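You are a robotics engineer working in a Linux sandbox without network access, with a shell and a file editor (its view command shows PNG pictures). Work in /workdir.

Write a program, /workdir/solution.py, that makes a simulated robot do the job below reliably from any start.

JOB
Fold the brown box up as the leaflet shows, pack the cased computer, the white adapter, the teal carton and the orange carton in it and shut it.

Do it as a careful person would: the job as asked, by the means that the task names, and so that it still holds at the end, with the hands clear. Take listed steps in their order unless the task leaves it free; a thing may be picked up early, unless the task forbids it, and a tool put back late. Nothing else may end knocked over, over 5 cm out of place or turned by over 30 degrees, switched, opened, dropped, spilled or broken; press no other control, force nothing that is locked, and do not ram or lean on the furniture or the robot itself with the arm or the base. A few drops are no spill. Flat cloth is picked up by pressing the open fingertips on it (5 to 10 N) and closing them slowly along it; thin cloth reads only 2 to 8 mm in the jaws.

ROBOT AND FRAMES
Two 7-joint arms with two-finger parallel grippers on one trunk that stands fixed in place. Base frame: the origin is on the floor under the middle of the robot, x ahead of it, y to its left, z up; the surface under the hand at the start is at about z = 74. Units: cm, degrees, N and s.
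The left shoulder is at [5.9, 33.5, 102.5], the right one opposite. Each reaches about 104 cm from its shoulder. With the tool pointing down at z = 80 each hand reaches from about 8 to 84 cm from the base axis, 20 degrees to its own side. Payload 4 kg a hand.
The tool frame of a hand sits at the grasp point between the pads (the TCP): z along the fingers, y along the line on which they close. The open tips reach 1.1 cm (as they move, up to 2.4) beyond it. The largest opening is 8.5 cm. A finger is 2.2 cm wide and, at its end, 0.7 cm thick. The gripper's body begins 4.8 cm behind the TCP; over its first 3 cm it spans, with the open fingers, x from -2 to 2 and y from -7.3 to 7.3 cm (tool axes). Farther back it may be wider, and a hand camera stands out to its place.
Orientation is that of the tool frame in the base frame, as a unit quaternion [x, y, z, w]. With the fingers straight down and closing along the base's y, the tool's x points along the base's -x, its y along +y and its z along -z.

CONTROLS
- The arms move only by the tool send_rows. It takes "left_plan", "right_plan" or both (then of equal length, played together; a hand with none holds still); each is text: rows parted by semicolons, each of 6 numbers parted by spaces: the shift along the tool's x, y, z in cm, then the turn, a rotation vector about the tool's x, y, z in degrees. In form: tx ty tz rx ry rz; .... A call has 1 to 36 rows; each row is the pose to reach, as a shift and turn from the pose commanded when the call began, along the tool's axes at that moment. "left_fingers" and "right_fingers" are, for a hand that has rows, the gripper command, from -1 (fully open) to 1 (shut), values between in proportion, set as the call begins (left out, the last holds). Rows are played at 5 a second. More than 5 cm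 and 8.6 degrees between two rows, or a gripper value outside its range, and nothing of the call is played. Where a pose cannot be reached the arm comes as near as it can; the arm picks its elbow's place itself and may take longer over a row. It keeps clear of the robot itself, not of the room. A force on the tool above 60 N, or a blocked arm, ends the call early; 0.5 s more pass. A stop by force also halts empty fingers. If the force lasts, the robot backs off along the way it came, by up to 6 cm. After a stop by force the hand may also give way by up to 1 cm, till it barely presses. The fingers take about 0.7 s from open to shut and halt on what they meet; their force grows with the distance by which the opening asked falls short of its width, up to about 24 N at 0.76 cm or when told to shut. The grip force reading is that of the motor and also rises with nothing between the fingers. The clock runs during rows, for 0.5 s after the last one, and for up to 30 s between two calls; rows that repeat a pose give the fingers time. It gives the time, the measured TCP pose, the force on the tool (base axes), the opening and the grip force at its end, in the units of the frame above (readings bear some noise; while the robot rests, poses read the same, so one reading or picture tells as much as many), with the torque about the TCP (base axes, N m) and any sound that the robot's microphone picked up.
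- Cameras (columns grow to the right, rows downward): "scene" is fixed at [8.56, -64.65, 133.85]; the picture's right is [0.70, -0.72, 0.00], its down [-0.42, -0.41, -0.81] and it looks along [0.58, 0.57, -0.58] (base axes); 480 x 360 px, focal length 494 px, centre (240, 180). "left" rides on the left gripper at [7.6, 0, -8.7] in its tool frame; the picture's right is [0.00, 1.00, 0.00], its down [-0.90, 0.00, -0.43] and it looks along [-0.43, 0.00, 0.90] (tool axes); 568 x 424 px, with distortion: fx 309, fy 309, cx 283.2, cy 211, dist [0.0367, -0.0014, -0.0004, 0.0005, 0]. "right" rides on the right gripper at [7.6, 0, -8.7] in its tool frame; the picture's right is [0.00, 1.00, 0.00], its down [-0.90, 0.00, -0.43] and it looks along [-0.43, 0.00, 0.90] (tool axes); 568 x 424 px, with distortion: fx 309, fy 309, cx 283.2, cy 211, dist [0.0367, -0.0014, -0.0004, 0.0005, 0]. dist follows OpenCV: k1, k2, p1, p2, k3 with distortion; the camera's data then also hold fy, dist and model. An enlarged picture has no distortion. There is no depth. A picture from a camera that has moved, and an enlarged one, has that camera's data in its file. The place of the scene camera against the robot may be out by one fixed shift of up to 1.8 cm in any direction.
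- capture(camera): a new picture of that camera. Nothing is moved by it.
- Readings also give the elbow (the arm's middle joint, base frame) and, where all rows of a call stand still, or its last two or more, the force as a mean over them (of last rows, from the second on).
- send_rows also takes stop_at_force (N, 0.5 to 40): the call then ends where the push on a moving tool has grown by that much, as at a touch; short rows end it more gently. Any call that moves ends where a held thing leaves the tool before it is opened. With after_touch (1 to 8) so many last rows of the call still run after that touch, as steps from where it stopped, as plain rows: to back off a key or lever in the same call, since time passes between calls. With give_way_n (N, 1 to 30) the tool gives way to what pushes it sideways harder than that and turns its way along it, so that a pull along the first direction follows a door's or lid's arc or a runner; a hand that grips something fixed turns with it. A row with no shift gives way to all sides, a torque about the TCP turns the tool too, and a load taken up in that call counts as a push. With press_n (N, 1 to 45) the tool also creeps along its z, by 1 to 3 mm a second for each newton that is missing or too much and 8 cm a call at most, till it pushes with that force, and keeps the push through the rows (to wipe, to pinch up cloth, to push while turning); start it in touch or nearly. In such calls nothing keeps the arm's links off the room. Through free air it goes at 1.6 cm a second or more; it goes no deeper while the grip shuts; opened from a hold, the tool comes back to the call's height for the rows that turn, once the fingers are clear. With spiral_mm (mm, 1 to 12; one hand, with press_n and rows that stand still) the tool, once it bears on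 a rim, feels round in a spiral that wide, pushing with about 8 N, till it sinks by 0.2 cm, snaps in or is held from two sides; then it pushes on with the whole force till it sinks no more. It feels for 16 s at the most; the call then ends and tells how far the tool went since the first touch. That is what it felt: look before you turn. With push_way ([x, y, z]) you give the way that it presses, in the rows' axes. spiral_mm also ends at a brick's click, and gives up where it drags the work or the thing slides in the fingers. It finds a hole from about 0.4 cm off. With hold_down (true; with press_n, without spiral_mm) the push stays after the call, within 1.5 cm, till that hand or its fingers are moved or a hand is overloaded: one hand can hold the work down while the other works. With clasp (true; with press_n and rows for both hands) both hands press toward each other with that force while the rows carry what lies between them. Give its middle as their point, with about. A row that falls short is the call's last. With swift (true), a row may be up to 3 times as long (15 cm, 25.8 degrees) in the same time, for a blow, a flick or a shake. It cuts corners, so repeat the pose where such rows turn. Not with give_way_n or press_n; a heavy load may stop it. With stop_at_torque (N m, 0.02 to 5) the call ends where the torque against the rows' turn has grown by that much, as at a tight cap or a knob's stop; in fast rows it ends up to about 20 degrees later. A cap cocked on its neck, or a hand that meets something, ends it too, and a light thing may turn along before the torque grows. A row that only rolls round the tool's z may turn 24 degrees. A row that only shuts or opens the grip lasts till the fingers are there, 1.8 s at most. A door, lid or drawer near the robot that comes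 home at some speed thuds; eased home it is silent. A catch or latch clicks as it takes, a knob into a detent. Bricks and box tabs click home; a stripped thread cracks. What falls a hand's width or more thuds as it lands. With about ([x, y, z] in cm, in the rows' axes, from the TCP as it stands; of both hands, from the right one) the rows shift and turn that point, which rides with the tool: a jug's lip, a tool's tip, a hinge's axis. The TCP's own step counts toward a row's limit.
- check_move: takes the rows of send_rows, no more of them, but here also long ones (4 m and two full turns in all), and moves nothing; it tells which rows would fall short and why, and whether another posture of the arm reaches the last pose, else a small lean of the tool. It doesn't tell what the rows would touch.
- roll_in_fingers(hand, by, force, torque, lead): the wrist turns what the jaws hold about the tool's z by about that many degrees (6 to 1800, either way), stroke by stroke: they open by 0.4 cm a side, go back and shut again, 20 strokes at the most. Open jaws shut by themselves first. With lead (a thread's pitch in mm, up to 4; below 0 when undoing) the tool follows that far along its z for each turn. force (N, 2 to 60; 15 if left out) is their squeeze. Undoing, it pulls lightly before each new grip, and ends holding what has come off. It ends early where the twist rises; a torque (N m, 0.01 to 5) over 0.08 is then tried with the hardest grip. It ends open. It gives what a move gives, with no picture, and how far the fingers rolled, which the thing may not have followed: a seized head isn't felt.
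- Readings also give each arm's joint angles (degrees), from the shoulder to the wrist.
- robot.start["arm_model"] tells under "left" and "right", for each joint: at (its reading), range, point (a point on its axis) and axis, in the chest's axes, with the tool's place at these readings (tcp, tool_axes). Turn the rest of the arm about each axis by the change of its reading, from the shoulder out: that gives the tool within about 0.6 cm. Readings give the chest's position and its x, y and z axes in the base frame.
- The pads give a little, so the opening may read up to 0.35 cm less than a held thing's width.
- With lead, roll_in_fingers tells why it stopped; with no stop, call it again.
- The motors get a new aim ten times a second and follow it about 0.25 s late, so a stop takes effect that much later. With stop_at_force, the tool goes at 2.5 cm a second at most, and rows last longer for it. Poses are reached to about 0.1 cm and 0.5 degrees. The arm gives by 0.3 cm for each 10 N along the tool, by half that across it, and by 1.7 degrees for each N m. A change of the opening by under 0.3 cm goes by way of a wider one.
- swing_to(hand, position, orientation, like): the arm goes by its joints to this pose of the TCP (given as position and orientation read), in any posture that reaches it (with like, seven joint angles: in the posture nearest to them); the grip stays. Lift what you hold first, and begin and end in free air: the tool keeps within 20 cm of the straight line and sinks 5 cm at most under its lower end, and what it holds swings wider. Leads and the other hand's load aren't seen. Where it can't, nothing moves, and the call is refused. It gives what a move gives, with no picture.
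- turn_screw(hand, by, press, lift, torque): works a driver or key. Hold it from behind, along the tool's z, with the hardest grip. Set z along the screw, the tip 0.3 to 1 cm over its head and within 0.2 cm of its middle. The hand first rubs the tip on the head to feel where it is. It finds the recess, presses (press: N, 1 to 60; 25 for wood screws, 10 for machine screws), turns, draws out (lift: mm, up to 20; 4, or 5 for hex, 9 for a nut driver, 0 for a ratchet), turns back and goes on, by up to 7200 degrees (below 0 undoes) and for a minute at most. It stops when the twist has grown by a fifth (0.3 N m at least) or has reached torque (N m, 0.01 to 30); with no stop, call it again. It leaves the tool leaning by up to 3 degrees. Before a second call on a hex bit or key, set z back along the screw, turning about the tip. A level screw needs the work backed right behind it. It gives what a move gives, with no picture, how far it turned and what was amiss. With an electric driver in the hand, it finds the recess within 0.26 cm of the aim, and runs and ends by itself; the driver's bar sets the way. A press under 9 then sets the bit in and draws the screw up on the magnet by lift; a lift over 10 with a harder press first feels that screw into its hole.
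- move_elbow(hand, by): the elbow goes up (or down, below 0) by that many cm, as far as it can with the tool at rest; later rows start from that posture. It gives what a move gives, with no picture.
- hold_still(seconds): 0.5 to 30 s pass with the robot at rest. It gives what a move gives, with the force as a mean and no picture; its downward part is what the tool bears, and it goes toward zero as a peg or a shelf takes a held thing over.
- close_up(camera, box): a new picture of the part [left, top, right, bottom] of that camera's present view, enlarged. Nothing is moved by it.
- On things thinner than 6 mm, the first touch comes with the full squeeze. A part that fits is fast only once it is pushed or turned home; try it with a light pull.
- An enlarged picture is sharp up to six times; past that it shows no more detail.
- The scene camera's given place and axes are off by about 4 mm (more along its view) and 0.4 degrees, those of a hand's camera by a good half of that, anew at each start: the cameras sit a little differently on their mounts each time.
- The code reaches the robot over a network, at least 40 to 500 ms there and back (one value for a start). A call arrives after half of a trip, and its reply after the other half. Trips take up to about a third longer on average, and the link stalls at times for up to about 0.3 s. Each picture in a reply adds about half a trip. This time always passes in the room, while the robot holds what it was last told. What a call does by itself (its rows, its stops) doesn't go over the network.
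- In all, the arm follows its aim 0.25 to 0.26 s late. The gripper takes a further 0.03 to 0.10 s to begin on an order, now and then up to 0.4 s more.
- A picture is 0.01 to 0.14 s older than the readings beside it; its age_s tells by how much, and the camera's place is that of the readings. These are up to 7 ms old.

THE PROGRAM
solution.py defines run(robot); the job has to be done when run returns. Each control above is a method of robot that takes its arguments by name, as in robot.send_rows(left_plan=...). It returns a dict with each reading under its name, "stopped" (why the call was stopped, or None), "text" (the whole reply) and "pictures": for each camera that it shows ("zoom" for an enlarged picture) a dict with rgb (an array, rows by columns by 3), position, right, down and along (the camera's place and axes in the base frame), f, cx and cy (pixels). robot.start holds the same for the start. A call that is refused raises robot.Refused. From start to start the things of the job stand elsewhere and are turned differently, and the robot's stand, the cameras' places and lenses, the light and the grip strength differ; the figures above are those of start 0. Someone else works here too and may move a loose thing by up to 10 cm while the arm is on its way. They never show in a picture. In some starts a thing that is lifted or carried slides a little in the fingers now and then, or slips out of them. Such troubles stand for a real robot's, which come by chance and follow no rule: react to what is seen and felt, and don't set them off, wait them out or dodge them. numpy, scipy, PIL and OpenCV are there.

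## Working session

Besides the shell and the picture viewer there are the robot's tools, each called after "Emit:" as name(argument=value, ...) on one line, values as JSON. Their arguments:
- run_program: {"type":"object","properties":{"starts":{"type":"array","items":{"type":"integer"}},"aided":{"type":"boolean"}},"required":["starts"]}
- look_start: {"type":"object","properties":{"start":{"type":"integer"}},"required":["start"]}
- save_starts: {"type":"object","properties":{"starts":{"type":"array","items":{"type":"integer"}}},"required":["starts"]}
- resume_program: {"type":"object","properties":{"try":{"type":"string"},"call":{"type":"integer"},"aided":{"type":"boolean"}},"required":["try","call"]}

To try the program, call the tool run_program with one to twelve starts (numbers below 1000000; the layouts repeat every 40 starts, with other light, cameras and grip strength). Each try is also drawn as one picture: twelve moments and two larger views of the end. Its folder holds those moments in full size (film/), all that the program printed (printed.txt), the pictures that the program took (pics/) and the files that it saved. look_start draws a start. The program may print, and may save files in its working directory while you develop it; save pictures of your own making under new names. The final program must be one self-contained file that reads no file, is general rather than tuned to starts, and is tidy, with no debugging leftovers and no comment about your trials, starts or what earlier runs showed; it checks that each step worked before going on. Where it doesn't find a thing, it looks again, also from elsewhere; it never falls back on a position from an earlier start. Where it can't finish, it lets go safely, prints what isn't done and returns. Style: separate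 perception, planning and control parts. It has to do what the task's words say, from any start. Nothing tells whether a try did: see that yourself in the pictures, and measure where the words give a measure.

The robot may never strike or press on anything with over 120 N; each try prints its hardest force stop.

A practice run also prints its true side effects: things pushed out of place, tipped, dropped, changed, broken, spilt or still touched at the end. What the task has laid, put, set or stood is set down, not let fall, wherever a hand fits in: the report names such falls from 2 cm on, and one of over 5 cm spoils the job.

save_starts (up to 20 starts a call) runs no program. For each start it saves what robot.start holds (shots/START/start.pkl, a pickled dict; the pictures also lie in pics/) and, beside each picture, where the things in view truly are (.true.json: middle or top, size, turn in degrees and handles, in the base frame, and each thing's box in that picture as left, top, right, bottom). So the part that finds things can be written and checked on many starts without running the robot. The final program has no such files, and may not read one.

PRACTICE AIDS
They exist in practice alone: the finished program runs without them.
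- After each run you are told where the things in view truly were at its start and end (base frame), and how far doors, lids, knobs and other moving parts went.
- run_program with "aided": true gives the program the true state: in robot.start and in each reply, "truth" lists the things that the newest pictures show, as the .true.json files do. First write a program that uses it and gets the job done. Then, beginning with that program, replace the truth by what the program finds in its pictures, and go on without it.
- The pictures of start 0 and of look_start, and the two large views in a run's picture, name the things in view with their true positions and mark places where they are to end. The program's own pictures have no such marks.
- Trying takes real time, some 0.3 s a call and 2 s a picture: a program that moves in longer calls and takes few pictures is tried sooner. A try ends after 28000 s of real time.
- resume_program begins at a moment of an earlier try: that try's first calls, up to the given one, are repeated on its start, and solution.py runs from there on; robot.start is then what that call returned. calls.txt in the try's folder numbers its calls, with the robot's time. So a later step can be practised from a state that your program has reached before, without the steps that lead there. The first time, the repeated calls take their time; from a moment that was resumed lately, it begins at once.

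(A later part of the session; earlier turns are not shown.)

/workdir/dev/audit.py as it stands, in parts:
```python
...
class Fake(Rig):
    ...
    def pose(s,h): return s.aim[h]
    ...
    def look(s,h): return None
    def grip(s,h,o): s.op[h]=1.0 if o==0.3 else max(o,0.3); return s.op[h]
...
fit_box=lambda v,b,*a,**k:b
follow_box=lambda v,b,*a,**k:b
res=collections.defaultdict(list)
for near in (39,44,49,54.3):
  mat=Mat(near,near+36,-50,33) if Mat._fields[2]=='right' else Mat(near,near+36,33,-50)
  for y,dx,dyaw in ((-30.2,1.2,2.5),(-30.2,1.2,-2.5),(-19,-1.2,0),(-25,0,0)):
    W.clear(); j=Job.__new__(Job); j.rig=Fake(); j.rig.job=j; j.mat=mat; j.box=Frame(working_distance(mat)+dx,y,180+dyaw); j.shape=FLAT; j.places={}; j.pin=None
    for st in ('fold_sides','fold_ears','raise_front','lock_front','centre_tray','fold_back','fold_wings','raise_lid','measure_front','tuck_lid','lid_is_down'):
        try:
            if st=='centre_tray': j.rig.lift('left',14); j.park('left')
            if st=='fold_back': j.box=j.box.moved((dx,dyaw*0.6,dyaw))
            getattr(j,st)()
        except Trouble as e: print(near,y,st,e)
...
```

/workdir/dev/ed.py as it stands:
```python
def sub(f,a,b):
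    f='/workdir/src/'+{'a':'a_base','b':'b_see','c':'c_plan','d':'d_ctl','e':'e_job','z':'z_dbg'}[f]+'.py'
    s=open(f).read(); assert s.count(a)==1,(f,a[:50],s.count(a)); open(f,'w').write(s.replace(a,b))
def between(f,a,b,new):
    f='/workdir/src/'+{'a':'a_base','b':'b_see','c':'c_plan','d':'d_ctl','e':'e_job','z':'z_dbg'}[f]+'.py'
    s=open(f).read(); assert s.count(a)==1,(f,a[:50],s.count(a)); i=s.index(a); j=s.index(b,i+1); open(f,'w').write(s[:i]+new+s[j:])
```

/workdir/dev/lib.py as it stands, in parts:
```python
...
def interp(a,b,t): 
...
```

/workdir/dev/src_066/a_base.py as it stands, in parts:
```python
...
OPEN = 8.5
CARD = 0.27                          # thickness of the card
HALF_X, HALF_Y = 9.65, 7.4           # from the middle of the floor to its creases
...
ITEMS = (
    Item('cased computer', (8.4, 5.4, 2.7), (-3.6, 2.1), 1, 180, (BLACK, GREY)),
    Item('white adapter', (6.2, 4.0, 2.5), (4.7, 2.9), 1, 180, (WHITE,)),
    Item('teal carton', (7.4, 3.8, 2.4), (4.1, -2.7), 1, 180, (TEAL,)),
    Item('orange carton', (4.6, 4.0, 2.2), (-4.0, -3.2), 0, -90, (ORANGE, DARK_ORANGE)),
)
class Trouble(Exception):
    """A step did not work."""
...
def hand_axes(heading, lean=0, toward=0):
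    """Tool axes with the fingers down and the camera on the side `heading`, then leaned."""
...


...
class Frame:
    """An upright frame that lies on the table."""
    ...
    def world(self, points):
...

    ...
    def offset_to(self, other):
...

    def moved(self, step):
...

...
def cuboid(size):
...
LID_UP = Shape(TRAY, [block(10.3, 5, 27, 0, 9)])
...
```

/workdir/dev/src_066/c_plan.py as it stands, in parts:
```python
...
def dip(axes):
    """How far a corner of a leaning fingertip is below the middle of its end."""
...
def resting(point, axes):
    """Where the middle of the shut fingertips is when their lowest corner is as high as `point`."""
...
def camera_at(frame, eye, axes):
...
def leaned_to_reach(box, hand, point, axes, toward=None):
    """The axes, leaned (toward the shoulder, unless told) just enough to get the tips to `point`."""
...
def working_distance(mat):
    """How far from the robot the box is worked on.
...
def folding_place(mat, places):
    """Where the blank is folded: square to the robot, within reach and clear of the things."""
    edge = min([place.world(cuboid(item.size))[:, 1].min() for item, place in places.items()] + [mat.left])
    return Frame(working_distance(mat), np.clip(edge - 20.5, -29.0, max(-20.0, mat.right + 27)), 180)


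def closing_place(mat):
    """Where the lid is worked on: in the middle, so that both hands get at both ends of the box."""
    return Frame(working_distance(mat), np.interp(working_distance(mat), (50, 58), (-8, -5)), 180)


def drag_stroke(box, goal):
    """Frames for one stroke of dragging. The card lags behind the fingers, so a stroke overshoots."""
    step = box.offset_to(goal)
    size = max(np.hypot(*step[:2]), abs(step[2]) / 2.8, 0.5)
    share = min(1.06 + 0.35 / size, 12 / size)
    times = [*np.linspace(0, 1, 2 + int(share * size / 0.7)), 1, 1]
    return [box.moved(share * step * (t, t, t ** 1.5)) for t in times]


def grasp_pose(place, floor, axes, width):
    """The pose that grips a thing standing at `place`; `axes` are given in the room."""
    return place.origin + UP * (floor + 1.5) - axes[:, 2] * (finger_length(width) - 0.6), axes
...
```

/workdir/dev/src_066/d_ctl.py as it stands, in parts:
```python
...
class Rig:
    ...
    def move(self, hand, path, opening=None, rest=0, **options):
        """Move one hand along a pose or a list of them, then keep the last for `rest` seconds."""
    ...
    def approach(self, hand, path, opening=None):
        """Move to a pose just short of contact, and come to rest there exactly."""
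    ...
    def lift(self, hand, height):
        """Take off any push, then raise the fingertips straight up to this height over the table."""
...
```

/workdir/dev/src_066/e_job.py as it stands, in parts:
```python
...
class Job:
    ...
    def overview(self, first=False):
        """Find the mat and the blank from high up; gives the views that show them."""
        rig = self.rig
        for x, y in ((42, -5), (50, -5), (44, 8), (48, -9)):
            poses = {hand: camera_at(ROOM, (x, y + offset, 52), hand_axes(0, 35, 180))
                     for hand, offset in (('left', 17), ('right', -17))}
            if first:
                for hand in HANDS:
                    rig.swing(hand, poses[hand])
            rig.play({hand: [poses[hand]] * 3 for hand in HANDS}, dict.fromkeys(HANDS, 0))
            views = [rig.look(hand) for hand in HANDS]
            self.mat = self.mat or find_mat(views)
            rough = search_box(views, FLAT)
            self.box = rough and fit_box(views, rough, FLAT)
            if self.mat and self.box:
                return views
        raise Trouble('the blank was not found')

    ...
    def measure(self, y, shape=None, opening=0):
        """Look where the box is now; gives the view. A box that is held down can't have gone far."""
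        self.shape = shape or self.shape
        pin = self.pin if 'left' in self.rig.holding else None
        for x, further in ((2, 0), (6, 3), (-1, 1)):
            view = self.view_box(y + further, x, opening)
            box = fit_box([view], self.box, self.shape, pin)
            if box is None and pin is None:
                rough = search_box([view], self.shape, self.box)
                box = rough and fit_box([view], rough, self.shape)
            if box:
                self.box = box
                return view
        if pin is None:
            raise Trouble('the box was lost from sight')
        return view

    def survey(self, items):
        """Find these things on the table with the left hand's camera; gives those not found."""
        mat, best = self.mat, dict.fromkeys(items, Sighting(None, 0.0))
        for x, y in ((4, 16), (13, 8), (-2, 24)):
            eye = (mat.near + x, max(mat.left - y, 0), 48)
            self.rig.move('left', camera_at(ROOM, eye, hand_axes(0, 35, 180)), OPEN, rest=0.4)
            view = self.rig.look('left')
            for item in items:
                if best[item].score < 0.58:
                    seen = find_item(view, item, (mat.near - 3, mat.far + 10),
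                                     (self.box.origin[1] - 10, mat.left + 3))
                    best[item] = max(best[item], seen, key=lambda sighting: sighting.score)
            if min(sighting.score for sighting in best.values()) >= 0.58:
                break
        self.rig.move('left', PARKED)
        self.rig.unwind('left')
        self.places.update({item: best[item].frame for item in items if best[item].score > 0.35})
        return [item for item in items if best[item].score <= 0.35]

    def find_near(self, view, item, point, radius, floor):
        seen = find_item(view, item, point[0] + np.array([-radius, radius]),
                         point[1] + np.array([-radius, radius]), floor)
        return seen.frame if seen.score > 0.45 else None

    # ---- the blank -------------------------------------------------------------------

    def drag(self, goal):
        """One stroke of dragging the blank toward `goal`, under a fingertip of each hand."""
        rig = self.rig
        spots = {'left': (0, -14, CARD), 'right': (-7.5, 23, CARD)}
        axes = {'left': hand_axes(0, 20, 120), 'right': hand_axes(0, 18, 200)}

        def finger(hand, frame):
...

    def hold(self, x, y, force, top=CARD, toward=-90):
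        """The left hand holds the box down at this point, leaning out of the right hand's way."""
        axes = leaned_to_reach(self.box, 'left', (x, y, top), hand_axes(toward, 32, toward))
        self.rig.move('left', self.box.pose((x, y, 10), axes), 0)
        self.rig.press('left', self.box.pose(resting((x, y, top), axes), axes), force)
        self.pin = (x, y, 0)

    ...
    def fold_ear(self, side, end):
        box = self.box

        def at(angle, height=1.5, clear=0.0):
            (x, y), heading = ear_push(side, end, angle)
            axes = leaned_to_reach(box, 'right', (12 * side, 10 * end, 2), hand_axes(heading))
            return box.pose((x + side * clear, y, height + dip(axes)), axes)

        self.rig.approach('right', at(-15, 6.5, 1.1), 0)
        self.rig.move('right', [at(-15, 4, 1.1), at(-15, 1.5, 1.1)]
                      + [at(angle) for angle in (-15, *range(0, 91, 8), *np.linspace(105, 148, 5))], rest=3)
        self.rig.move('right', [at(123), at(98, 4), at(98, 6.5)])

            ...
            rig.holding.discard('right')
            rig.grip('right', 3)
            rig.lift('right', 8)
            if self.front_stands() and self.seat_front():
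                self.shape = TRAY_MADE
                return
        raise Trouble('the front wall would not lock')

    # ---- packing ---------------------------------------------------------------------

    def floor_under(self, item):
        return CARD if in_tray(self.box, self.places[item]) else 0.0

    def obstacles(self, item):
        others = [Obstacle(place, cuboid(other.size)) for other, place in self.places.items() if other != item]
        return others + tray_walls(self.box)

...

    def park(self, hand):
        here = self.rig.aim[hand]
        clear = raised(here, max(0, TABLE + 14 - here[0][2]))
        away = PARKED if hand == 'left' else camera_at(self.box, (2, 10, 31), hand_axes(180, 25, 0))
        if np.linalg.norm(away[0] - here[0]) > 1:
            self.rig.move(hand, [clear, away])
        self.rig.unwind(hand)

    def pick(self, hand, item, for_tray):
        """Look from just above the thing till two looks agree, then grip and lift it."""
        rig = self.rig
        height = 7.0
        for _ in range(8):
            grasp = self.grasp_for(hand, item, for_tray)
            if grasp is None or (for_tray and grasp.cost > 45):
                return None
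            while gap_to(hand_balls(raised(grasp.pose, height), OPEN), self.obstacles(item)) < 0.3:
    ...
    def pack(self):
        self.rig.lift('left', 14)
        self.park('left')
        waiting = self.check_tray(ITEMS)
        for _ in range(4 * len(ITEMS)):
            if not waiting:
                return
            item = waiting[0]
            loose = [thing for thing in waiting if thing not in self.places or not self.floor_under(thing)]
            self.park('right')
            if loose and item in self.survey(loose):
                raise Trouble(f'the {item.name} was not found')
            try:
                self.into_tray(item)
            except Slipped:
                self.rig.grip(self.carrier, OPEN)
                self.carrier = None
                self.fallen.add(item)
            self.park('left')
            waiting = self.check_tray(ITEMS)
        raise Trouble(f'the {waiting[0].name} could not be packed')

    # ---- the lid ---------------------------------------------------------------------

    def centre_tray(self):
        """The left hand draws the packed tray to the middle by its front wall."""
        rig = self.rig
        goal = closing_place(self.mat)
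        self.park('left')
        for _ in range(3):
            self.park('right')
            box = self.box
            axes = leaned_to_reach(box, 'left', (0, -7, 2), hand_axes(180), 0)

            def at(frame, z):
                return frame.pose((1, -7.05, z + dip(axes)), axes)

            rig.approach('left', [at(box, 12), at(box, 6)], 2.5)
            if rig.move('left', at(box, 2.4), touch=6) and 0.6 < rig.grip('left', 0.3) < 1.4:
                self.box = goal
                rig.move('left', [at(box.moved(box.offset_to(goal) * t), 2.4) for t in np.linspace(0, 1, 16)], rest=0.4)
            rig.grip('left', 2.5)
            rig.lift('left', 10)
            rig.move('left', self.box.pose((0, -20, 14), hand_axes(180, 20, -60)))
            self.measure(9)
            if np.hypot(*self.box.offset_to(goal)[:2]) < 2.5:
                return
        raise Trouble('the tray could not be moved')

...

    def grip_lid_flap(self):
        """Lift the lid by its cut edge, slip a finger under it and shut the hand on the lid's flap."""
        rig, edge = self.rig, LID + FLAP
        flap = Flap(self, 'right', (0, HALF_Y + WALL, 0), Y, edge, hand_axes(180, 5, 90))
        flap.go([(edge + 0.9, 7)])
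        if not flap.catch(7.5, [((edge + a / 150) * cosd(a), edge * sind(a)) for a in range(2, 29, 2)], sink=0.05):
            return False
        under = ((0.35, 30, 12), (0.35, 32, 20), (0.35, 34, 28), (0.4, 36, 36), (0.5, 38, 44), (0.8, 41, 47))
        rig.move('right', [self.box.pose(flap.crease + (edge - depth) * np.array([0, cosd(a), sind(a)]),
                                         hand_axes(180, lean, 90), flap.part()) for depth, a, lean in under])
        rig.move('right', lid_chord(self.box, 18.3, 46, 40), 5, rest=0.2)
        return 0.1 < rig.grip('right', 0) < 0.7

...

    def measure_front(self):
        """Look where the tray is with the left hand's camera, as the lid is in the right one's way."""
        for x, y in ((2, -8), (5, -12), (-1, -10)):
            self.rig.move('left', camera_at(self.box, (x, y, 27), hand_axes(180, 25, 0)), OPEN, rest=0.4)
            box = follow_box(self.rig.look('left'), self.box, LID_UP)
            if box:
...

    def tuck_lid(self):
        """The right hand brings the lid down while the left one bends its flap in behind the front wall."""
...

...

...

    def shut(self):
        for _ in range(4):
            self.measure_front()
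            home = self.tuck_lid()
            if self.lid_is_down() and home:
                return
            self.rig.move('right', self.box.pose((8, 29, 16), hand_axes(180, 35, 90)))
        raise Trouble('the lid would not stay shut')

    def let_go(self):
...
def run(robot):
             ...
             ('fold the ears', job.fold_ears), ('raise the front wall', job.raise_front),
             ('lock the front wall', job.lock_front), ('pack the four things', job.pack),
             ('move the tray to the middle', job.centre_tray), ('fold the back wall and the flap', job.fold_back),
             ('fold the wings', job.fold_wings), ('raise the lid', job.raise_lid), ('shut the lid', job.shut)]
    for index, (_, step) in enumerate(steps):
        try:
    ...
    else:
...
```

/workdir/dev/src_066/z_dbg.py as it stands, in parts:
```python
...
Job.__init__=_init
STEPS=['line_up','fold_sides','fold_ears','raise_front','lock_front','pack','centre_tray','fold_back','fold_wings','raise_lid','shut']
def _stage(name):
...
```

```bash
cd /workdir; cat > /tmp/e1.py <<'EOF'
exec(open('dev/ed.py').read())
between('c', 'def closing_place(mat):', 'def drag_stroke', '''def closing_place(mat):
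    """Where the lid is shut: in the middle, so that both hands get at both ends of the box."""
    return Frame(working_distance(mat), np.interp(working_distance(mat), (50, 58), (-8, -5)), 180)


def lid_place(mat, places):
    """Where the lid's parts are folded: as near the middle as the things that lie there allow."""
    x, y, yaw = closing_place(mat).state
    for item, place in places.items():
        corners = place.world(cuboid(item.size))
        if np.abs(corners[:, 0] - x).min() < HALF_X + 2:
            y = min(y, corners[:, 1].min() - HALF_Y - 3)
    return Frame(x, max(y, -18), yaw)


''')
sub('c', '''"""Where the blank is folded: square to the robot, within reach and clear of the things."""''',
 '''"""Where the tray is folded and packed: square to the robot, within reach and clear of the things."""''')
s=open('src/e_job.py').read()
i=s.index('    # ---- packing'); j=s.index('    # ---- the lid'); k=s.index('    def measure_front'); l=s.index('    def tuck_lid')
head,packing,lid,mfront,rest=s[:i],s[i:j],s[j:k],s[k:l],s[l:]
a=packing.index('    def park(self'); b=packing.index('    def pick(self')
park=packing[a:b]; packing=packing[:a]+packing[b:]
a=lid.index('    def centre_tray'); b=lid.index('    def grip_lid_flap')
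lid=lid[:a]+'''    def move_tray(self, goal):
        """The left hand slides the tray to `goal` by its front wall."""
        rig = self.rig
        for _ in range(4):
            self.park('right')
            self.measure_front()
            box = self.box
            if np.hypot(*box.offset_to(goal)[:2]) < 2 and abs(box.offset_to(goal)[2]) < 4:
                return
            axes = leaned_to_reach(box, 'left', (0, -7, 2), hand_axes(180), 0)

            def at(frame, z):
                return frame.pose((1, -7.05, z + dip(axes)), axes)

            rig.approach('left', [at(box, 12), at(box, 6)], 2.5)
            if rig.move('left', at(box, 2.4), touch=6) and 0.6 < rig.grip('left', 0.3) < 1.4:
                self.box = goal
                rig.move('left', [at(box.moved(box.offset_to(goal) * t), 2.4) for t in np.linspace(0, 1, 16)], rest=0.4)
            rig.grip('left', 2.5)
            rig.lift('left', 10)
        raise Trouble('the tray could not be moved')

    def hold_tray(self):
        self.hold(-3.6, 2, 24, toward=-105)

'''+lid[b:]
a=head.index('    def survey(self')
head=head[:a]+mfront+head[a:]
a=head.index('    # ---- the blank')
head=head[:a]+park+head[a:]
open('src/e_job.py','w').write(head+lid+packing+'    # ---- shutting --------------------------------------------------------------------\n\n'+rest)
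sub('e','# ---- the lid ---------------------------------------------------------------------','# ---- the back wall, the flap and the wings ---------------------------------------')
sub('e','''    def hold(self, x, y, force, top=CARD, toward=-90):''','''    def hold(self, x, y, force, toward=-90):''')
sub('e','''(x, y, top), hand_axes(toward''','''(x, y, CARD), hand_axes(toward''')
sub('e','''resting((x, y, top), axes)''','''resting((x, y, CARD), axes)''')
sub('e','''"""Look where the tray is with the left hand's camera, as the lid is in the right one's way."""''','''"""Look where the tray is with the left hand's camera, from over the front wall."""''')
sub('e','''follow_box(self.rig.look('left'), self.box, LID_UP)''','''follow_box(self.rig.look('left'), self.box, self.shape)''')
sub('e','''            box = fit_box([view], self.box, self.shape, pin)
''','''            box = fit_box([view], self.box, self.shape, pin) if pin else follow_box(view, self.box, self.shape)
''')
sub('e','''        rig = self.rig
        self.hold_tray()
        for _ in range(6):
''','''        rig = self.rig
        self.park('left')
        self.survey(ITEMS)
        self.move_tray(lid_place(self.mat, self.places))
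        self.hold_tray()
        for _ in range(6):
''')
sub('e','''        box = self.box
        rig.move('right', [box.pose((17, 17, 20), hand_axes(-120, 10, 90)),
                           box.pose((15, 27, 16), hand_axes(180, 35, 90))], 0)
        rig.lift('left', 10)
''','''        rig.move('right', self.box.pose((17, 17, 20), hand_axes(-120, 10, 90)), 0)
        rig.lift('left', 10)
        rig.move('left', self.box.pose((0, -15, 14), hand_axes(180, 20, -60)))
''')
sub('e','''        self.rig.lift('left', 14)
        self.park('left')
        waiting''','''        self.move_tray(folding_place(self.mat, self.places))
        self.park('left')
        waiting''')
sub('e','''    def shut(self):
        for _ in range(4):
            self.measure_front()
            home = self.tuck_lid()
''','''    def shut(self):
        self.move_tray(closing_place(self.mat))
        self.rig.move('right', [self.box.pose((17, 12, 21), hand_axes(180, 10, 90)),
                                self.box.pose((16, 27, 18), hand_axes(180, 35, 90))], 0)
        for _ in range(4):
            home = self.tuck_lid()
''')
sub('e','''            self.rig.move('right', self.box.pose((8, 29, 16), hand_axes(180, 35, 90)))
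''','''            self.rig.move('right', self.box.pose((8, 29, 16), hand_axes(180, 35, 90)))
            self.measure_front()
''')
between('e',"             ('lock the front wall', job.lock_front)","    for index, (_, step)","""             ('lock the front wall', job.lock_front), ('fold the back wall and the flap', job.fold_back),
             ('fold the wings', job.fold_wings), ('raise the lid', job.raise_lid),
             ('pack the four things', job.pack), ('shut the lid', job.shut)]
""")
sub('z',"'lock_front','pack','centre_tray','fold_back','fold_wings','raise_lid','shut']","'lock_front','fold_back','fold_wings','raise_lid','pack','shut']")
EOF
python3 /tmp/e1.py
python3 - <<'EOF'
s=open('/workdir/dev/audit.py').read()
s=s.replace("'lock_front','centre_tray','fold_back','fold_wings','raise_lid','measure_front','tuck_lid','lid_is_down'):","'lock_front','fold_back','fold_wings','raise_lid','pack','shut'):")
s=s.replace("            if st=='centre_tray': j.rig.lift('left',14); j.park('left')\n            if st=='fold_back': j.box=j.box.moved((dx,dyaw*0.6,dyaw))\n","            lid_place=lambda m,p:Frame(working_distance(m)+dx,min(-5,y+12),180+dyaw); folding_place=lambda m,p:Frame(working_distance(m),y,180)\n")
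s=s.replace("res=collections.defaultdict(list)","res=collections.defaultdict(list)\nJob.survey=lambda s,i:[]\nJob.check_tray=lambda s,i:(s.park('right'),s.measure(2,opening=OPEN),[])[2]\nlid0=Job.lid_is_down\nJob.lid_is_down=lambda s:lid0(s) or True")
s=s.replace('70.45','70.52')
open('/workdir/dev/audit.py','w').write(s)
EOF
python3 dev/audit.py
```

```text
('fold_ears.fold_ear', 'right') 39/-30:L-0.8 39/-30:L-0.8
('move_tray.park', 'right') 39/-30:G-1.9 39/-30:G-1.9 39/-19:G-2.0 39/-25:G-2.2 44/-30:G-2.0 44/-30:G-2.0 44/-19:G-2.0 44/-25:G-2.5 49/-30:G-1.9 49/-30:G-1.9 49/-19:G-2.0 49/-25:G-2.0 54/-30:G-2.3 54/-30:G-2.7 54/-19:G-1.9 54/-25:G-1.2
('pack.move_tray', 'left') 39/-30:G-1.9 39/-30:G-1.9 39/-19:G-2.2 39/-25:G-2.7 44/-30:G-2.5 44/-30:G-2.4 44/-19:G-2.2 44/-25:G-2.7 49/-30:G-1.9 49/-30:G-1.9 49/-19:G-2.2 49/-25:G-2.6 54/-30:R72.6G-2.5 54/-30:R72.2G-3.0 54/-19:G-2.2 54/-25:G-1.6
('lock_front.pinch_front', 'left') 54/-30:G0.2
```

```bash
cd /workdir; cat > /tmp/e1.py <<'EOF'
exec(open('dev/ed.py').read())
sub('e','''    def park(self, hand):
        here''','''    def park(self, hand, box=None):
        """Take a hand out of the other one's way; the right one waits behind the tray."""
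        here''')
sub('e','''camera_at(self.box, (2, 10, 31), hand_axes(180, 25, 0))''','''camera_at(box or self.box, (2, 10, 35), hand_axes(180, 25, 0))''')
sub('e','''            self.park('right')
            self.measure_front()
            box = self.box
''','''            rightmost = min(self.box, goal, key=lambda frame: frame.origin[1])
            self.park('right', rightmost)
            self.measure_front()
            box = self.box
''')
sub('e','''            axes = leaned_to_reach(box, 'left', (0, -7, 2), hand_axes(180), 0)

            def at(frame, z):''','''            axes = leaned_to_reach(rightmost, 'left', (0, -7, 2), hand_axes(180), 0)

            def at(frame, z):''')
EOF
python3 /tmp/e1.py; python3 dev/audit.py; python3 mk.py dev
```

```text
('fold_ears.fold_ear', 'right') 39/-30:L-0.8 39/-30:L-0.8
('lock_front.pinch_front', 'left') 54/-30:G0.2
1736 lines
```

Emit:
run_program(starts=[116,87,89], aided=true)

```text
start 116: the program ran to its end; ended at 1119 s after 512 calls; force stops 0; side effects: none; picture: runs/067_start116/film.png
truly, at the start (base frame, cm): brown box middle [65.1, -24.5, 74.1], turned -159.0 degrees; cased computer middle [68.8, 8.2, 75.3], turned -158.0 degrees; brown box inside top [65.2, -24.6, 74.3], turned -159.0 degrees; white adapter middle [56.5, 14.4, 75.2], turned -108.0 degrees; teal carton middle [78.9, -3.5, 75.2], turned 66.0 degrees; orange carton middle [69.4, -2.2, 75.1], turned 103.0 degrees; brown box right front ear middle [50.7, -19.7, 74.1], turned to 0.0 degrees (shut 90.0, open 0.0); brown box right side middle [54.2, -28.7, 74.1], turned to 0.0 degrees (shut 90.0, open 0.0); brown box right back ear middle [57.6, -37.5, 74.1], turned to 0.0 degrees (shut 90.0, open 0.0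); brown box front wall middle [61.7, -15.6, 74.1], turned to -0.0 degrees (shut 90.0, open 0.0); brown box wall top middle [60.9, -13.4, 74.1], turned to -0.0 degrees (shut 90.0, open 0.0); brown box inner wall middle [60.0, -11.2, 74.1], turned to 0.0 degrees (shut 90.0, open 0.0); brown box back wall middle [68.5, -33.3, 74.1], turned to -0.0 degrees (shut 90.0, open 0.0); brown box right lid wing middle [61.8, -45.8, 74.1], turned to 0.0 degrees (shut 90.0, open 0.0); brown box left front ear middle [72.6, -11.3, 74.1], turned to 0.0 degrees (shut 90.0, open 0.0); brown box left side middle [76.1, -20.3, 74.1], turned to 0.0 degrees (shut 90.0, open 0.0)
truly, at the end (base frame, cm): brown box middle [60.0, -4.1, 74.1], turned -179.0 degrees; cased computer middle [63.6, -6.0, 75.6], turned 180.0 degrees; brown box inside top [60.0, -4.3, 74.3], turned -179.0 degrees; white adapter middle [55.6, -7.3, 75.5], turned -178.0 degrees; teal carton middle [55.8, -1.4, 75.5], turned 1.0 degrees; orange carton middle [63.8, -0.6, 75.4], turned -180.0 degrees; brown box wall top middle [59.9, 3.0, 78.3], turned to 80.8 degrees (shut 90.0, open 0.0); brown box back wall middle [60.1, -11.6, 76.2], turned to 87.1 degrees (shut 90.0, open 0.0); brown box right back ear middle [52.7, -11.3, 76.2], turned to 89.4 degrees (shut 90.0, open 0.0); brown box left back ear middle [67.4, -11.1, 76.2], turned to 89.6 degrees (shut 90.0, open 0.0); brown box front wall middle [59.9, 3.4, 76.2], turned to 89.3 degrees (shut 90.0, open 0.0); brown box inner wall middle [59.9, 2.6, 76.3], turned to 98.1 degrees (shut 90.0, open 0.0); brown box lid middle [60.0, -4.8, 78.0], turned to 95.2 degrees (shut 90.0, open 0.0); brown box lid flap middle [59.9, 2.2, 76.1], turned to 84.3 degrees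 (shut 90.0, open 0.0); brown box right lid wing middle [50.8, -4.7, 76.4], turned to 90.0 degrees (shut 90.0, open 0.0); brown box left lid wing middle [69.1, -4.5, 76.4], turned to 92.4 degrees (shut 90.0, open 0.0)
truly, parts that move: brown box right front ear turns from 90 (shut) to 0 (open) degrees: 0 at the start, -4.2 to 150.4 on the way, 89.5 at the end; brown box right side turns from 90 (shut) to 0 (open) degrees: 0 at the start, 0 to 136.4 on the way, 89.5 at the end; brown box right back ear turns from 90 (shut) to 0 (open) degrees: 0 at the start, -4.2 to 153 on the way, 89.4 at the end; brown box front wall turns from 90 (shut) to 0 (open) degrees: -0 at the start, -0 to 91.6 on the way, 89.3 at the end; brown box wall top turns from 90 (shut) to 0 (open) degrees: -0 at the start, -0.2 to 98.8 on the way, 80.8 at the end; brown box inner wall turns from 90 (shut) to 0 (open) degrees: 0 at the start, -0.7 to 109.3 on the way, 98.1 at the end; brown box back wall turns from 90 (shut) to 0 (open) degrees: -0 at the start, -0.6 to 90.6 on the way, 87.1 at the end; brown box right lid wing turns from 90 (shut) to 0 (open) degrees: 0 at the start, 0 to 164.3 on the way, 90 at the end
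The box is folded, packed and shut.

start 87: the program ran to its end; ended at 969 s after 446 calls; force stops 0; side effects: none; picture: runs/067_start87/film.png
truly, at the start (base frame, cm): brown box middle [50.0, -24.0, 74.1], turned 159.0 degrees; cased computer middle [42.9, 0.3, 75.3], turned 67.0 degrees; brown box inside top [49.9, -24.1, 74.3], turned 159.0 degrees; white adapter middle [69.6, 12.5, 75.2], turned 128.0 degrees; teal carton middle [52.6, 7.1, 75.2], turned -73.0 degrees; orange carton middle [60.2, -3.7, 75.1], turned -124.0 degrees; brown box back wall middle [46.5, -32.8, 74.1], turned to -0.0 degrees (shut 90.0, open 0.0); brown box front wall middle [53.4, -15.2, 74.1], turned to -0.0 degrees (shut 90.0, open 0.0); brown box right side middle [39.1, -19.7, 74.1], turned to 0.0 degrees (shut 90.0, open 0.0); brown box wall top middle [54.3, -12.9, 74.1], turned to -0.0 degrees (shut 90.0, open 0.0); brown box left side middle [60.9, -28.3, 74.1], turned to 0.0 degrees (shut 90.0, open 0.0); brown box right back ear middle [35.6, -28.5, 74.1], turned to 0.0 degrees (shut 90.0, open 0.0); brown box right front ear middle [42.6, -10.7, 74.1], turned to 0.0 degrees (shut 90.0, open 0.0); brown box inner wall middle [55.2, -10.8, 74.1], turned to 0.0 degrees (shut 90.0, open 0.0); brown box left back ear middle [57.4, -37.0, 74.1], turned to 0.0 degrees (shut 90.0, open 0.0); brown box left front ear middle [64.4, -19.3, 74.1], turned to -0.0 degrees (shut 90.0, open 0.0)
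truly, at the end (base frame, cm): brown box middle [54.8, -5.2, 74.1], turned -176.0 degrees; cased computer middle [58.1, -7.2, 75.6], turned 3.0 degrees; brown box inside top [54.8, -5.3, 74.3], turned -176.0 degrees; white adapter middle [50.4, -8.6, 75.5], turned -176.0 degrees; teal carton middle [50.0, -2.7, 75.5], turned -176.0 degrees; orange carton middle [58.5, -1.5, 75.4], turned 4.0 degrees; brown box wall top middle [54.3, 1.9, 78.3], turned to 81.4 degrees (shut 90.0, open 0.0); brown box back wall middle [55.3, -12.7, 76.2], turned to 87.0 degrees (shut 90.0, open 0.0); brown box right back ear middle [47.9, -12.8, 76.2], turned to 89.3 degrees (shut 90.0, open 0.0); brown box front wall middle [54.2, 2.2, 76.2], turned to 89.3 degrees (shut 90.0, open 0.0); brown box inner wall middle [54.3, 1.5, 76.3], turned to 97.5 degrees (shut 90.0, open 0.0); brown box lid middle [54.8, -5.9, 78.0], turned to 94.6 degrees (shut 90.0, open 0.0); brown box left back ear middle [62.6, -11.7, 76.2], turned to 89.4 degrees (shut 90.0, open 0.0); brown box right lid wing middle [45.6, -6.3, 76.5], turned to 89.7 degrees (shut 90.0, open 0.0); brown box right side middle [45.1, -5.9, 76.2], turned to 89.4 degrees (shut 90.0, open 0.0); brown box left lid wing middle [63.9, -5.0, 76.5], turned to 93.8 degrees (shut 90.0, open 0.0)
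truly, parts that move: brown box back wall turns from 90 (shut) to 0 (open) degrees: -0 at the start, -1 to 90.6 on the way, 87 at the end; brown box front wall turns from 90 (shut) to 0 (open) degrees: -0 at the start, -0 to 91.6 on the way, 89.3 at the end; brown box right side turns from 90 (shut) to 0 (open) degrees: 0 at the start, 0 to 135 on the way, 89.4 at the end; brown box wall top turns from 90 (shut) to 0 (open) degrees: -0 at the start, -0.2 to 98.3 on the way, 81.4 at the end; brown box left side turns from 90 (shut) to 0 (open) degrees: 0 at the start, 0 to 134.2 on the way, 88.6 at the end; brown box right back ear turns from 90 (shut) to 0 (open) degrees: 0 at the start, -1.4 to 151.1 on the way, 89.3 at the end; brown box right front ear turns from 90 (shut) to 0 (open) degrees: 0 at the start, -1.4 to 150.1 on the way, 89.5 at the end; brown box inner wall turns from 90 (shut) to 0 (open) degrees: 0 at the start, 0 to 107.8 on the way, 97.5 at the end
The box is folded, packed and shut.

start 89: the program ran to its end; ended at 972 s after 486 calls; force stops 0; side effects: none; picture: runs/067_start89/film.png
truly, at the start (base frame, cm): brown box middle [55.4, -25.4, 74.1], turned 146.0 degrees; cased computer middle [68.4, 3.2, 75.3], turned 153.0 degrees; brown box inside top [55.3, -25.5, 74.3], turned 146.0 degrees; white adapter middle [58.4, 0.9, 75.2], turned 131.0 degrees; teal carton middle [81.2, 9.0, 75.2], turned 11.0 degrees; orange carton middle [63.1, 15.2, 75.1], turned -98.0 degrees; brown box back wall middle [50.2, -33.3, 74.1], turned to -0.0 degrees (shut 90.0, open 0.0); brown box left back ear middle [59.9, -39.7, 74.1], turned to 0.0 degrees (shut 90.0, open 0.0); brown box lid middle [45.2, -40.8, 74.1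], turned to -0.0 degrees (shut 90.0, open 0.0); brown box left lid wing middle [54.0, -46.9, 74.1], turned to 0.0 degrees (shut 90.0, open 0.0); brown box left side middle [65.2, -31.9, 74.1], turned to 0.0 degrees (shut 90.0, open 0.0); brown box right back ear middle [40.4, -26.8, 74.1], turned to 0.0 degrees (shut 90.0, open 0.0); brown box lid flap middle [40.5, -47.9, 74.1], turned to 0.0 degrees (shut 90.0, open 0.0); brown box right lid wing middle [36.1, -35.1, 74.1], turned to 0.0 degrees (shut 90.0, open 0.0); brown box right side middle [45.6, -18.9, 74.1], turned to 0.0 degrees (shut 90.0, open 0.0); brown box front wall middle [60.6, -17.5, 74.1], turned to -0.0 degrees (shut 90.0, open 0.0)
truly, at the end (base frame, cm): brown box middle [49.9, -7.1, 74.1], turned -179.0 degrees; cased computer middle [53.7, -8.8, 75.6], turned -179.0 degrees; brown box inside top [49.9, -7.3, 74.3], turned -179.0 degrees; white adapter middle [45.3, -9.9, 75.5], turned -180.0 degrees; teal carton middle [45.7, -4.2, 75.5], turned 0.0 degrees; orange carton middle [54.3, -3.6, 75.4], turned 0.0 degrees; brown box back wall middle [50.0, -14.6, 76.2], turned to 87.1 degrees (shut 90.0, open 0.0); brown box wall top middle [49.9, 0.0, 78.3], turned to 81.4 degrees (shut 90.0, open 0.0); brown box left back ear middle [57.3, -14.1, 76.2], turned to 89.6 degrees (shut 90.0, open 0.0); brown box right back ear middle [42.7, -14.3, 76.2], turned to 89.3 degrees (shut 90.0, open 0.0); brown box lid middle [49.9, -7.8, 78.1], turned to 94.3 degrees (shut 90.0, open 0.0); brown box front wall middle [49.9, 0.3, 76.2], turned to 89.3 degrees (shut 90.0, open 0.0); brown box inner wall middle [49.9, -0.4, 76.3], turned to 97.5 degrees (shut 90.0, open 0.0); brown box left lid wing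 middle [58.9, -7.5, 76.5], turned to 97.8 degrees (shut 90.0, open 0.0); brown box right lid wing middle [40.7, -7.6, 76.5], turned to 89.9 degrees (shut 90.0, open 0.0); brown box left side middle [59.6, -7.0, 76.2], turned to 89.3 degrees (shut 90.0, open 0.0)
truly, parts that move: brown box back wall turns from 90 (shut) to 0 (open) degrees: -0 at the start, -0.6 to 90.6 on the way, 87.1 at the end; brown box left back ear turns from 90 (shut) to 0 (open) degrees: 0 at the start, -0.3 to 157.4 on the way, 89.6 at the end; brown box lid turns from 90 (shut) to 0 (open) degrees: -0 at the start, -6.6 to 94.3 on the way, 94.3 at the end; brown box left lid wing turns from 90 (shut) to 0 (open) degrees: 0 at the start, 0 to 167.4 on the way, 97.8 at the end; brown box left side turns from 90 (shut) to 0 (open) degrees: 0 at the start, 0 to 134.3 on the way, 89.3 at the end; brown box right back ear turns from 90 (shut) to 0 (open) degrees: 0 at the start, -0.1 to 149.1 on the way, 89.3 at the end; brown box lid flap turns from 90 (shut) to 0 (open) degrees: 0 at the start, -6.4 to 107.8 on the way, 85.2 at the end; brown box right lid wing turns from 90 (shut) to 0 (open) degrees: 0 at the start, -0.3 to 170.6 on the way, 89.9 at the end
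The box is folded, packed and shut.
```

```bash
cd /workdir; for r in 067_start{116,87,89}; do echo "== $r"; grep -E "follow_box|out of reach|NONE" runs/$r/trace.txt | sed 's/.*moved/m/' | cut -c1-170 | awk '{printf "%s | ", $0} END {print ""}' | sed 's/m [-0-9. ]*n //g'; NI=1 dev/tr.sh $r raise_lid pack 150 | tail -8 | head -6; done; dev/tr.sh 067_start116 pack shut 120 | grep -E "set_down.lift|Slip|pick.grip|pick.lift" 
```

```text
== 067_start116
102/150 ERR -0.10 -0.07 -0.33 | 97/144 ERR -0.14 -0.15 -0.53 | 89/140 ERR 0.02 0.08 0.32 | 86/140 ERR -0.07 0.10 0.23 |     fit_box NONE |     fit_box NONE |     fit_box NONE | 98/129 ERR -0.01 -0.02 -0.29 | 88/129 ERR -0.01 0.05 0.06 | 70/111 ERR -0.08 -0.04 -0.20 | 70/111 ERR -0.12 -0.05 0.05 | 71/111 ERR -0.10 -0.06 -0.01 | 71/111 ERR -0.11 -0.07 -0.14 | 71/111 ERR -0.13 -0.05 -0.11 | 71/111 ERR -0.11 -0.05 -0.16 | 71/111 ERR -0.11 -0.06 -0.02 | 89/129 ERR -0.01 0.03 0.01 | 87/129 ERR -0.01 0.04 -0.02 | 
300 raise_lid lhold26 R [9.2 6.9 11.1] F[0 4 -10] o0.33 box[61.0,-15.6,74.4]174t1 LBE89 BW86 RBE89
301 raise_lid lhold26 R [9.1 6.8 11.1] F[0 3 -10] o0.33 
302 raise_lid lhold23 R [9.0 14.6 8.6] F[-2 -4 -9] o0.28 box[61.2,-15.9,74.2]175t0 LBE85 BW49 LID-4 RBE86
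303 raise_lid.grip lhold22 R [9.1 14.7 8.5] F[0 -1 -1] o3.48 BW42 LID3
304 raise_lid lhold22 R [9.0 14.9 15.6] F[0 0 0] o3.48 
305 raise_lid lhold22 R [17.0 17.1 20.1] F[0 0 1] o0.00 
== 067_start87
135/147 ERR -0.03 0.12 -0.32 | 140/142 ERR -0.08 0.08 -0.36 | 135/160 ERR -0.13 0.36 -0.13 | 118/138 ERR -0.08 0.36 -0.20 |     fit_box NONE |     fit_box NONE |     fit_box NONE | 85/129 ERR -0.14 0.40 -0.06 | 104/129 ERR -0.11 0.33 -0.20 | 109/111 ERR -0.04 0.13 -0.49 | 105/111 ERR -0.05 0.12 -0.38 | 102/111 ERR -0.04 0.14 -0.50 | 104/111 ERR -0.06 0.13 -0.47 | 99/111 ERR -0.04 0.14 -0.41 | 104/111 ERR -0.06 0.11 -0.52 | 94/109 ERR -0.10 0.34 -0.36 | 97/129 ERR -0.08 0.35 0.52 | 
291 raise_lid lhold25 R [9.3 6.8 11.2] F[1 4 -8] o0.30 LBE89 BW84 LID4 RBE89
292 raise_lid lhold24 R [9.3 6.7 11.3] F[1 3 -8] o0.30 box[53.7,-16.7,74.2]-180t1
293 raise_lid lhold20 R [9.1 14.5 8.7] F[-1 -1 -3] o0.27 box[53.8,-16.9]-178t0 LBE85 BW45 LID-1
294 raise_lid.grip lhold21 R [9.2 14.5 8.6] F[0 0 0] o3.48 BW37 LID5 RBE85
295 raise_lid lhold21 R [9.2 14.9 15.7] F[0 0 1] o3.48 
296 raise_lid lhold22 R [17.2 17.0 20.1] F[1 -1 0] o0.00 
== 067_start89
103/150 ERR 0.20 -0.05 -0.07 | 109/144 ERR 0.24 0.00 -0.20 | 103/155 ERR 0.10 0.09 0.09 | 99/156 ERR 0.04 0.06 -0.10 |     fit_box NONE |     fit_box NONE |     fit_box NONE | 86/129 ERR 0.02 0.03 -0.32 | 86/129 ERR 0.12 0.01 0.18 | 84/111 ERR 0.24 0.09 0.07 | 86/111 ERR 0.11 0.08 0.05 | 84/111 ERR 0.13 0.10 0.04 | 90/111 ERR 0.11 0.10 0.16 | 84/111 ERR 0.12 0.07 0.14 | 84/129 ERR -0.01 0.01 0.10 | 94/129 ERR 0.09 0.07 -0.10 | 
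318 raise_lid lhold26 R [9.3 7.1 11.0 ] F[1 4 -11] o0.32 box[50.8,-14.2,74.5]173t2 BW87 RBE89
319 raise_lid lhold27 R [9.3 7.1 11.1] F[0 3 -12] o0.32 RW87
320 raise_lid lhold22 R [9.0 14.7 8.6] F[-1 -4 -8] o0.29 box[51.2,-14.7,74.2]176t0 LID-7 BW51 RBE86
321 raise_lid.grip lhold20 R [9.1 14.8 8.5] F[0 0 -1] o3.48 RW90 LID1 BW42
322 raise_lid lhold20 R [9.3 15.0 15.4] F[-1 0 0] o3.48 
323 raise_lid lhold19 R [17.0 17.0 19.9] F[0 1 0] o0.00 Q[-20 1 -16 124 -12 55 67] 
334 pick.grip L [-8.6 -36.4 0.7] F[0 0 1] o5.42 
338 set_aside.set_down.lift L [2.1 -14.0 8.1] F[0 0 0] o6.30 
346 pick.grip R [2.1 -14.3 0.6] F[0 0 1] o5.41 
350 set_down.lift R [-3.9 2.1 8.1] F[1 0 1] o6.34 
392 pick.grip L [3.9 -42.6 0.8] F[0 0 0] o4.03 
396 set_aside.set_down.lift L [1.8 -13.9 8.2] F[0 0 0] o4.92 
404 pick.grip R [2.1 -13.8 0.8] F[0 0 0] o4.00 
408 set_down.lift R [4.6 2.8 7.9] F[0 0 0] o4.91 
422 pick.grip R [-18.8 -25.0 0.9] F[0 0 0] o3.78 
426 set_aside.set_down.lift R [1.8 -14.6 8.1] F[0 0 0] o4.68 
433 pick.grip R [1.8 -14.0 0.9] F[0 0 0] o3.79 
437 set_down.lift R [4.1 -2.7 8.0 ] F[1 0 0] o4.67 
455 pick.grip R [-13.6 -33.5 0.7] F[0 0 0] o4.60 
459 set_aside.set_down.lift R [1.8 -13.9 7.9] F[-1 0 -1] o5.48 
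466 pick.grip R [1.7 -13.9 0.7] F[0 0 0] o4.62 
470 set_down.lift R [-4.0 -3.3 8.2] F[0 -1 0] o5.62 
```

View /workdir/runs/067_start116/film.png

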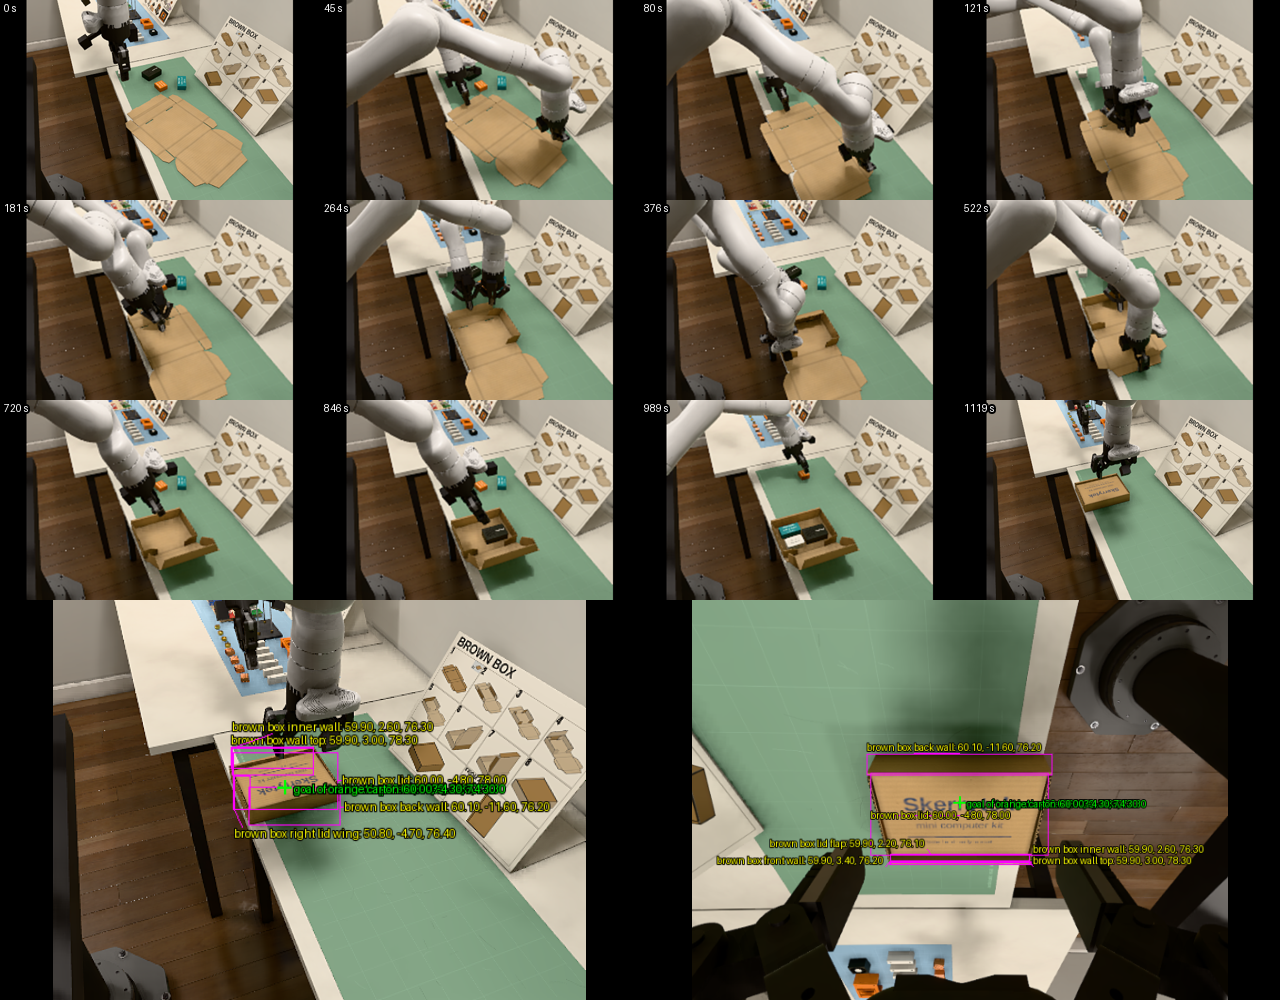

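```bash
cd /workdir; cat > /tmp/e1.py <<'EOF'
exec(open('dev/ed.py').read())
between('b','    """The frame that fits the view best','    return max(filter(None, fits)','''    """The frame that fits the view best, for a box that may have slid or turned a little since `last`."""
    steps = [(0, y, 0) for y in (0, -1.5, 1.5, -3, 3)] + [(x, 0, yaw) for x in (-1.5, 1.5) for yaw in (-7, 0, 7)]
    fits = [fit_box([view], last.moved(step), shape) for step in steps]
''')
EOF
python3 /tmp/e1.py; python3 mk.py dev; grep -l "set_down.*left the tool" runs/*/trace.txt; ls runs/*/trace.txt | xargs grep -l "set_down.lift" | wc -l
```

```text
1736 lines
runs/053_start0/trace.txt
runs/060_start28/trace.txt
runs/066_start86/trace.txt
runs/066_start87/trace.txt
37
```

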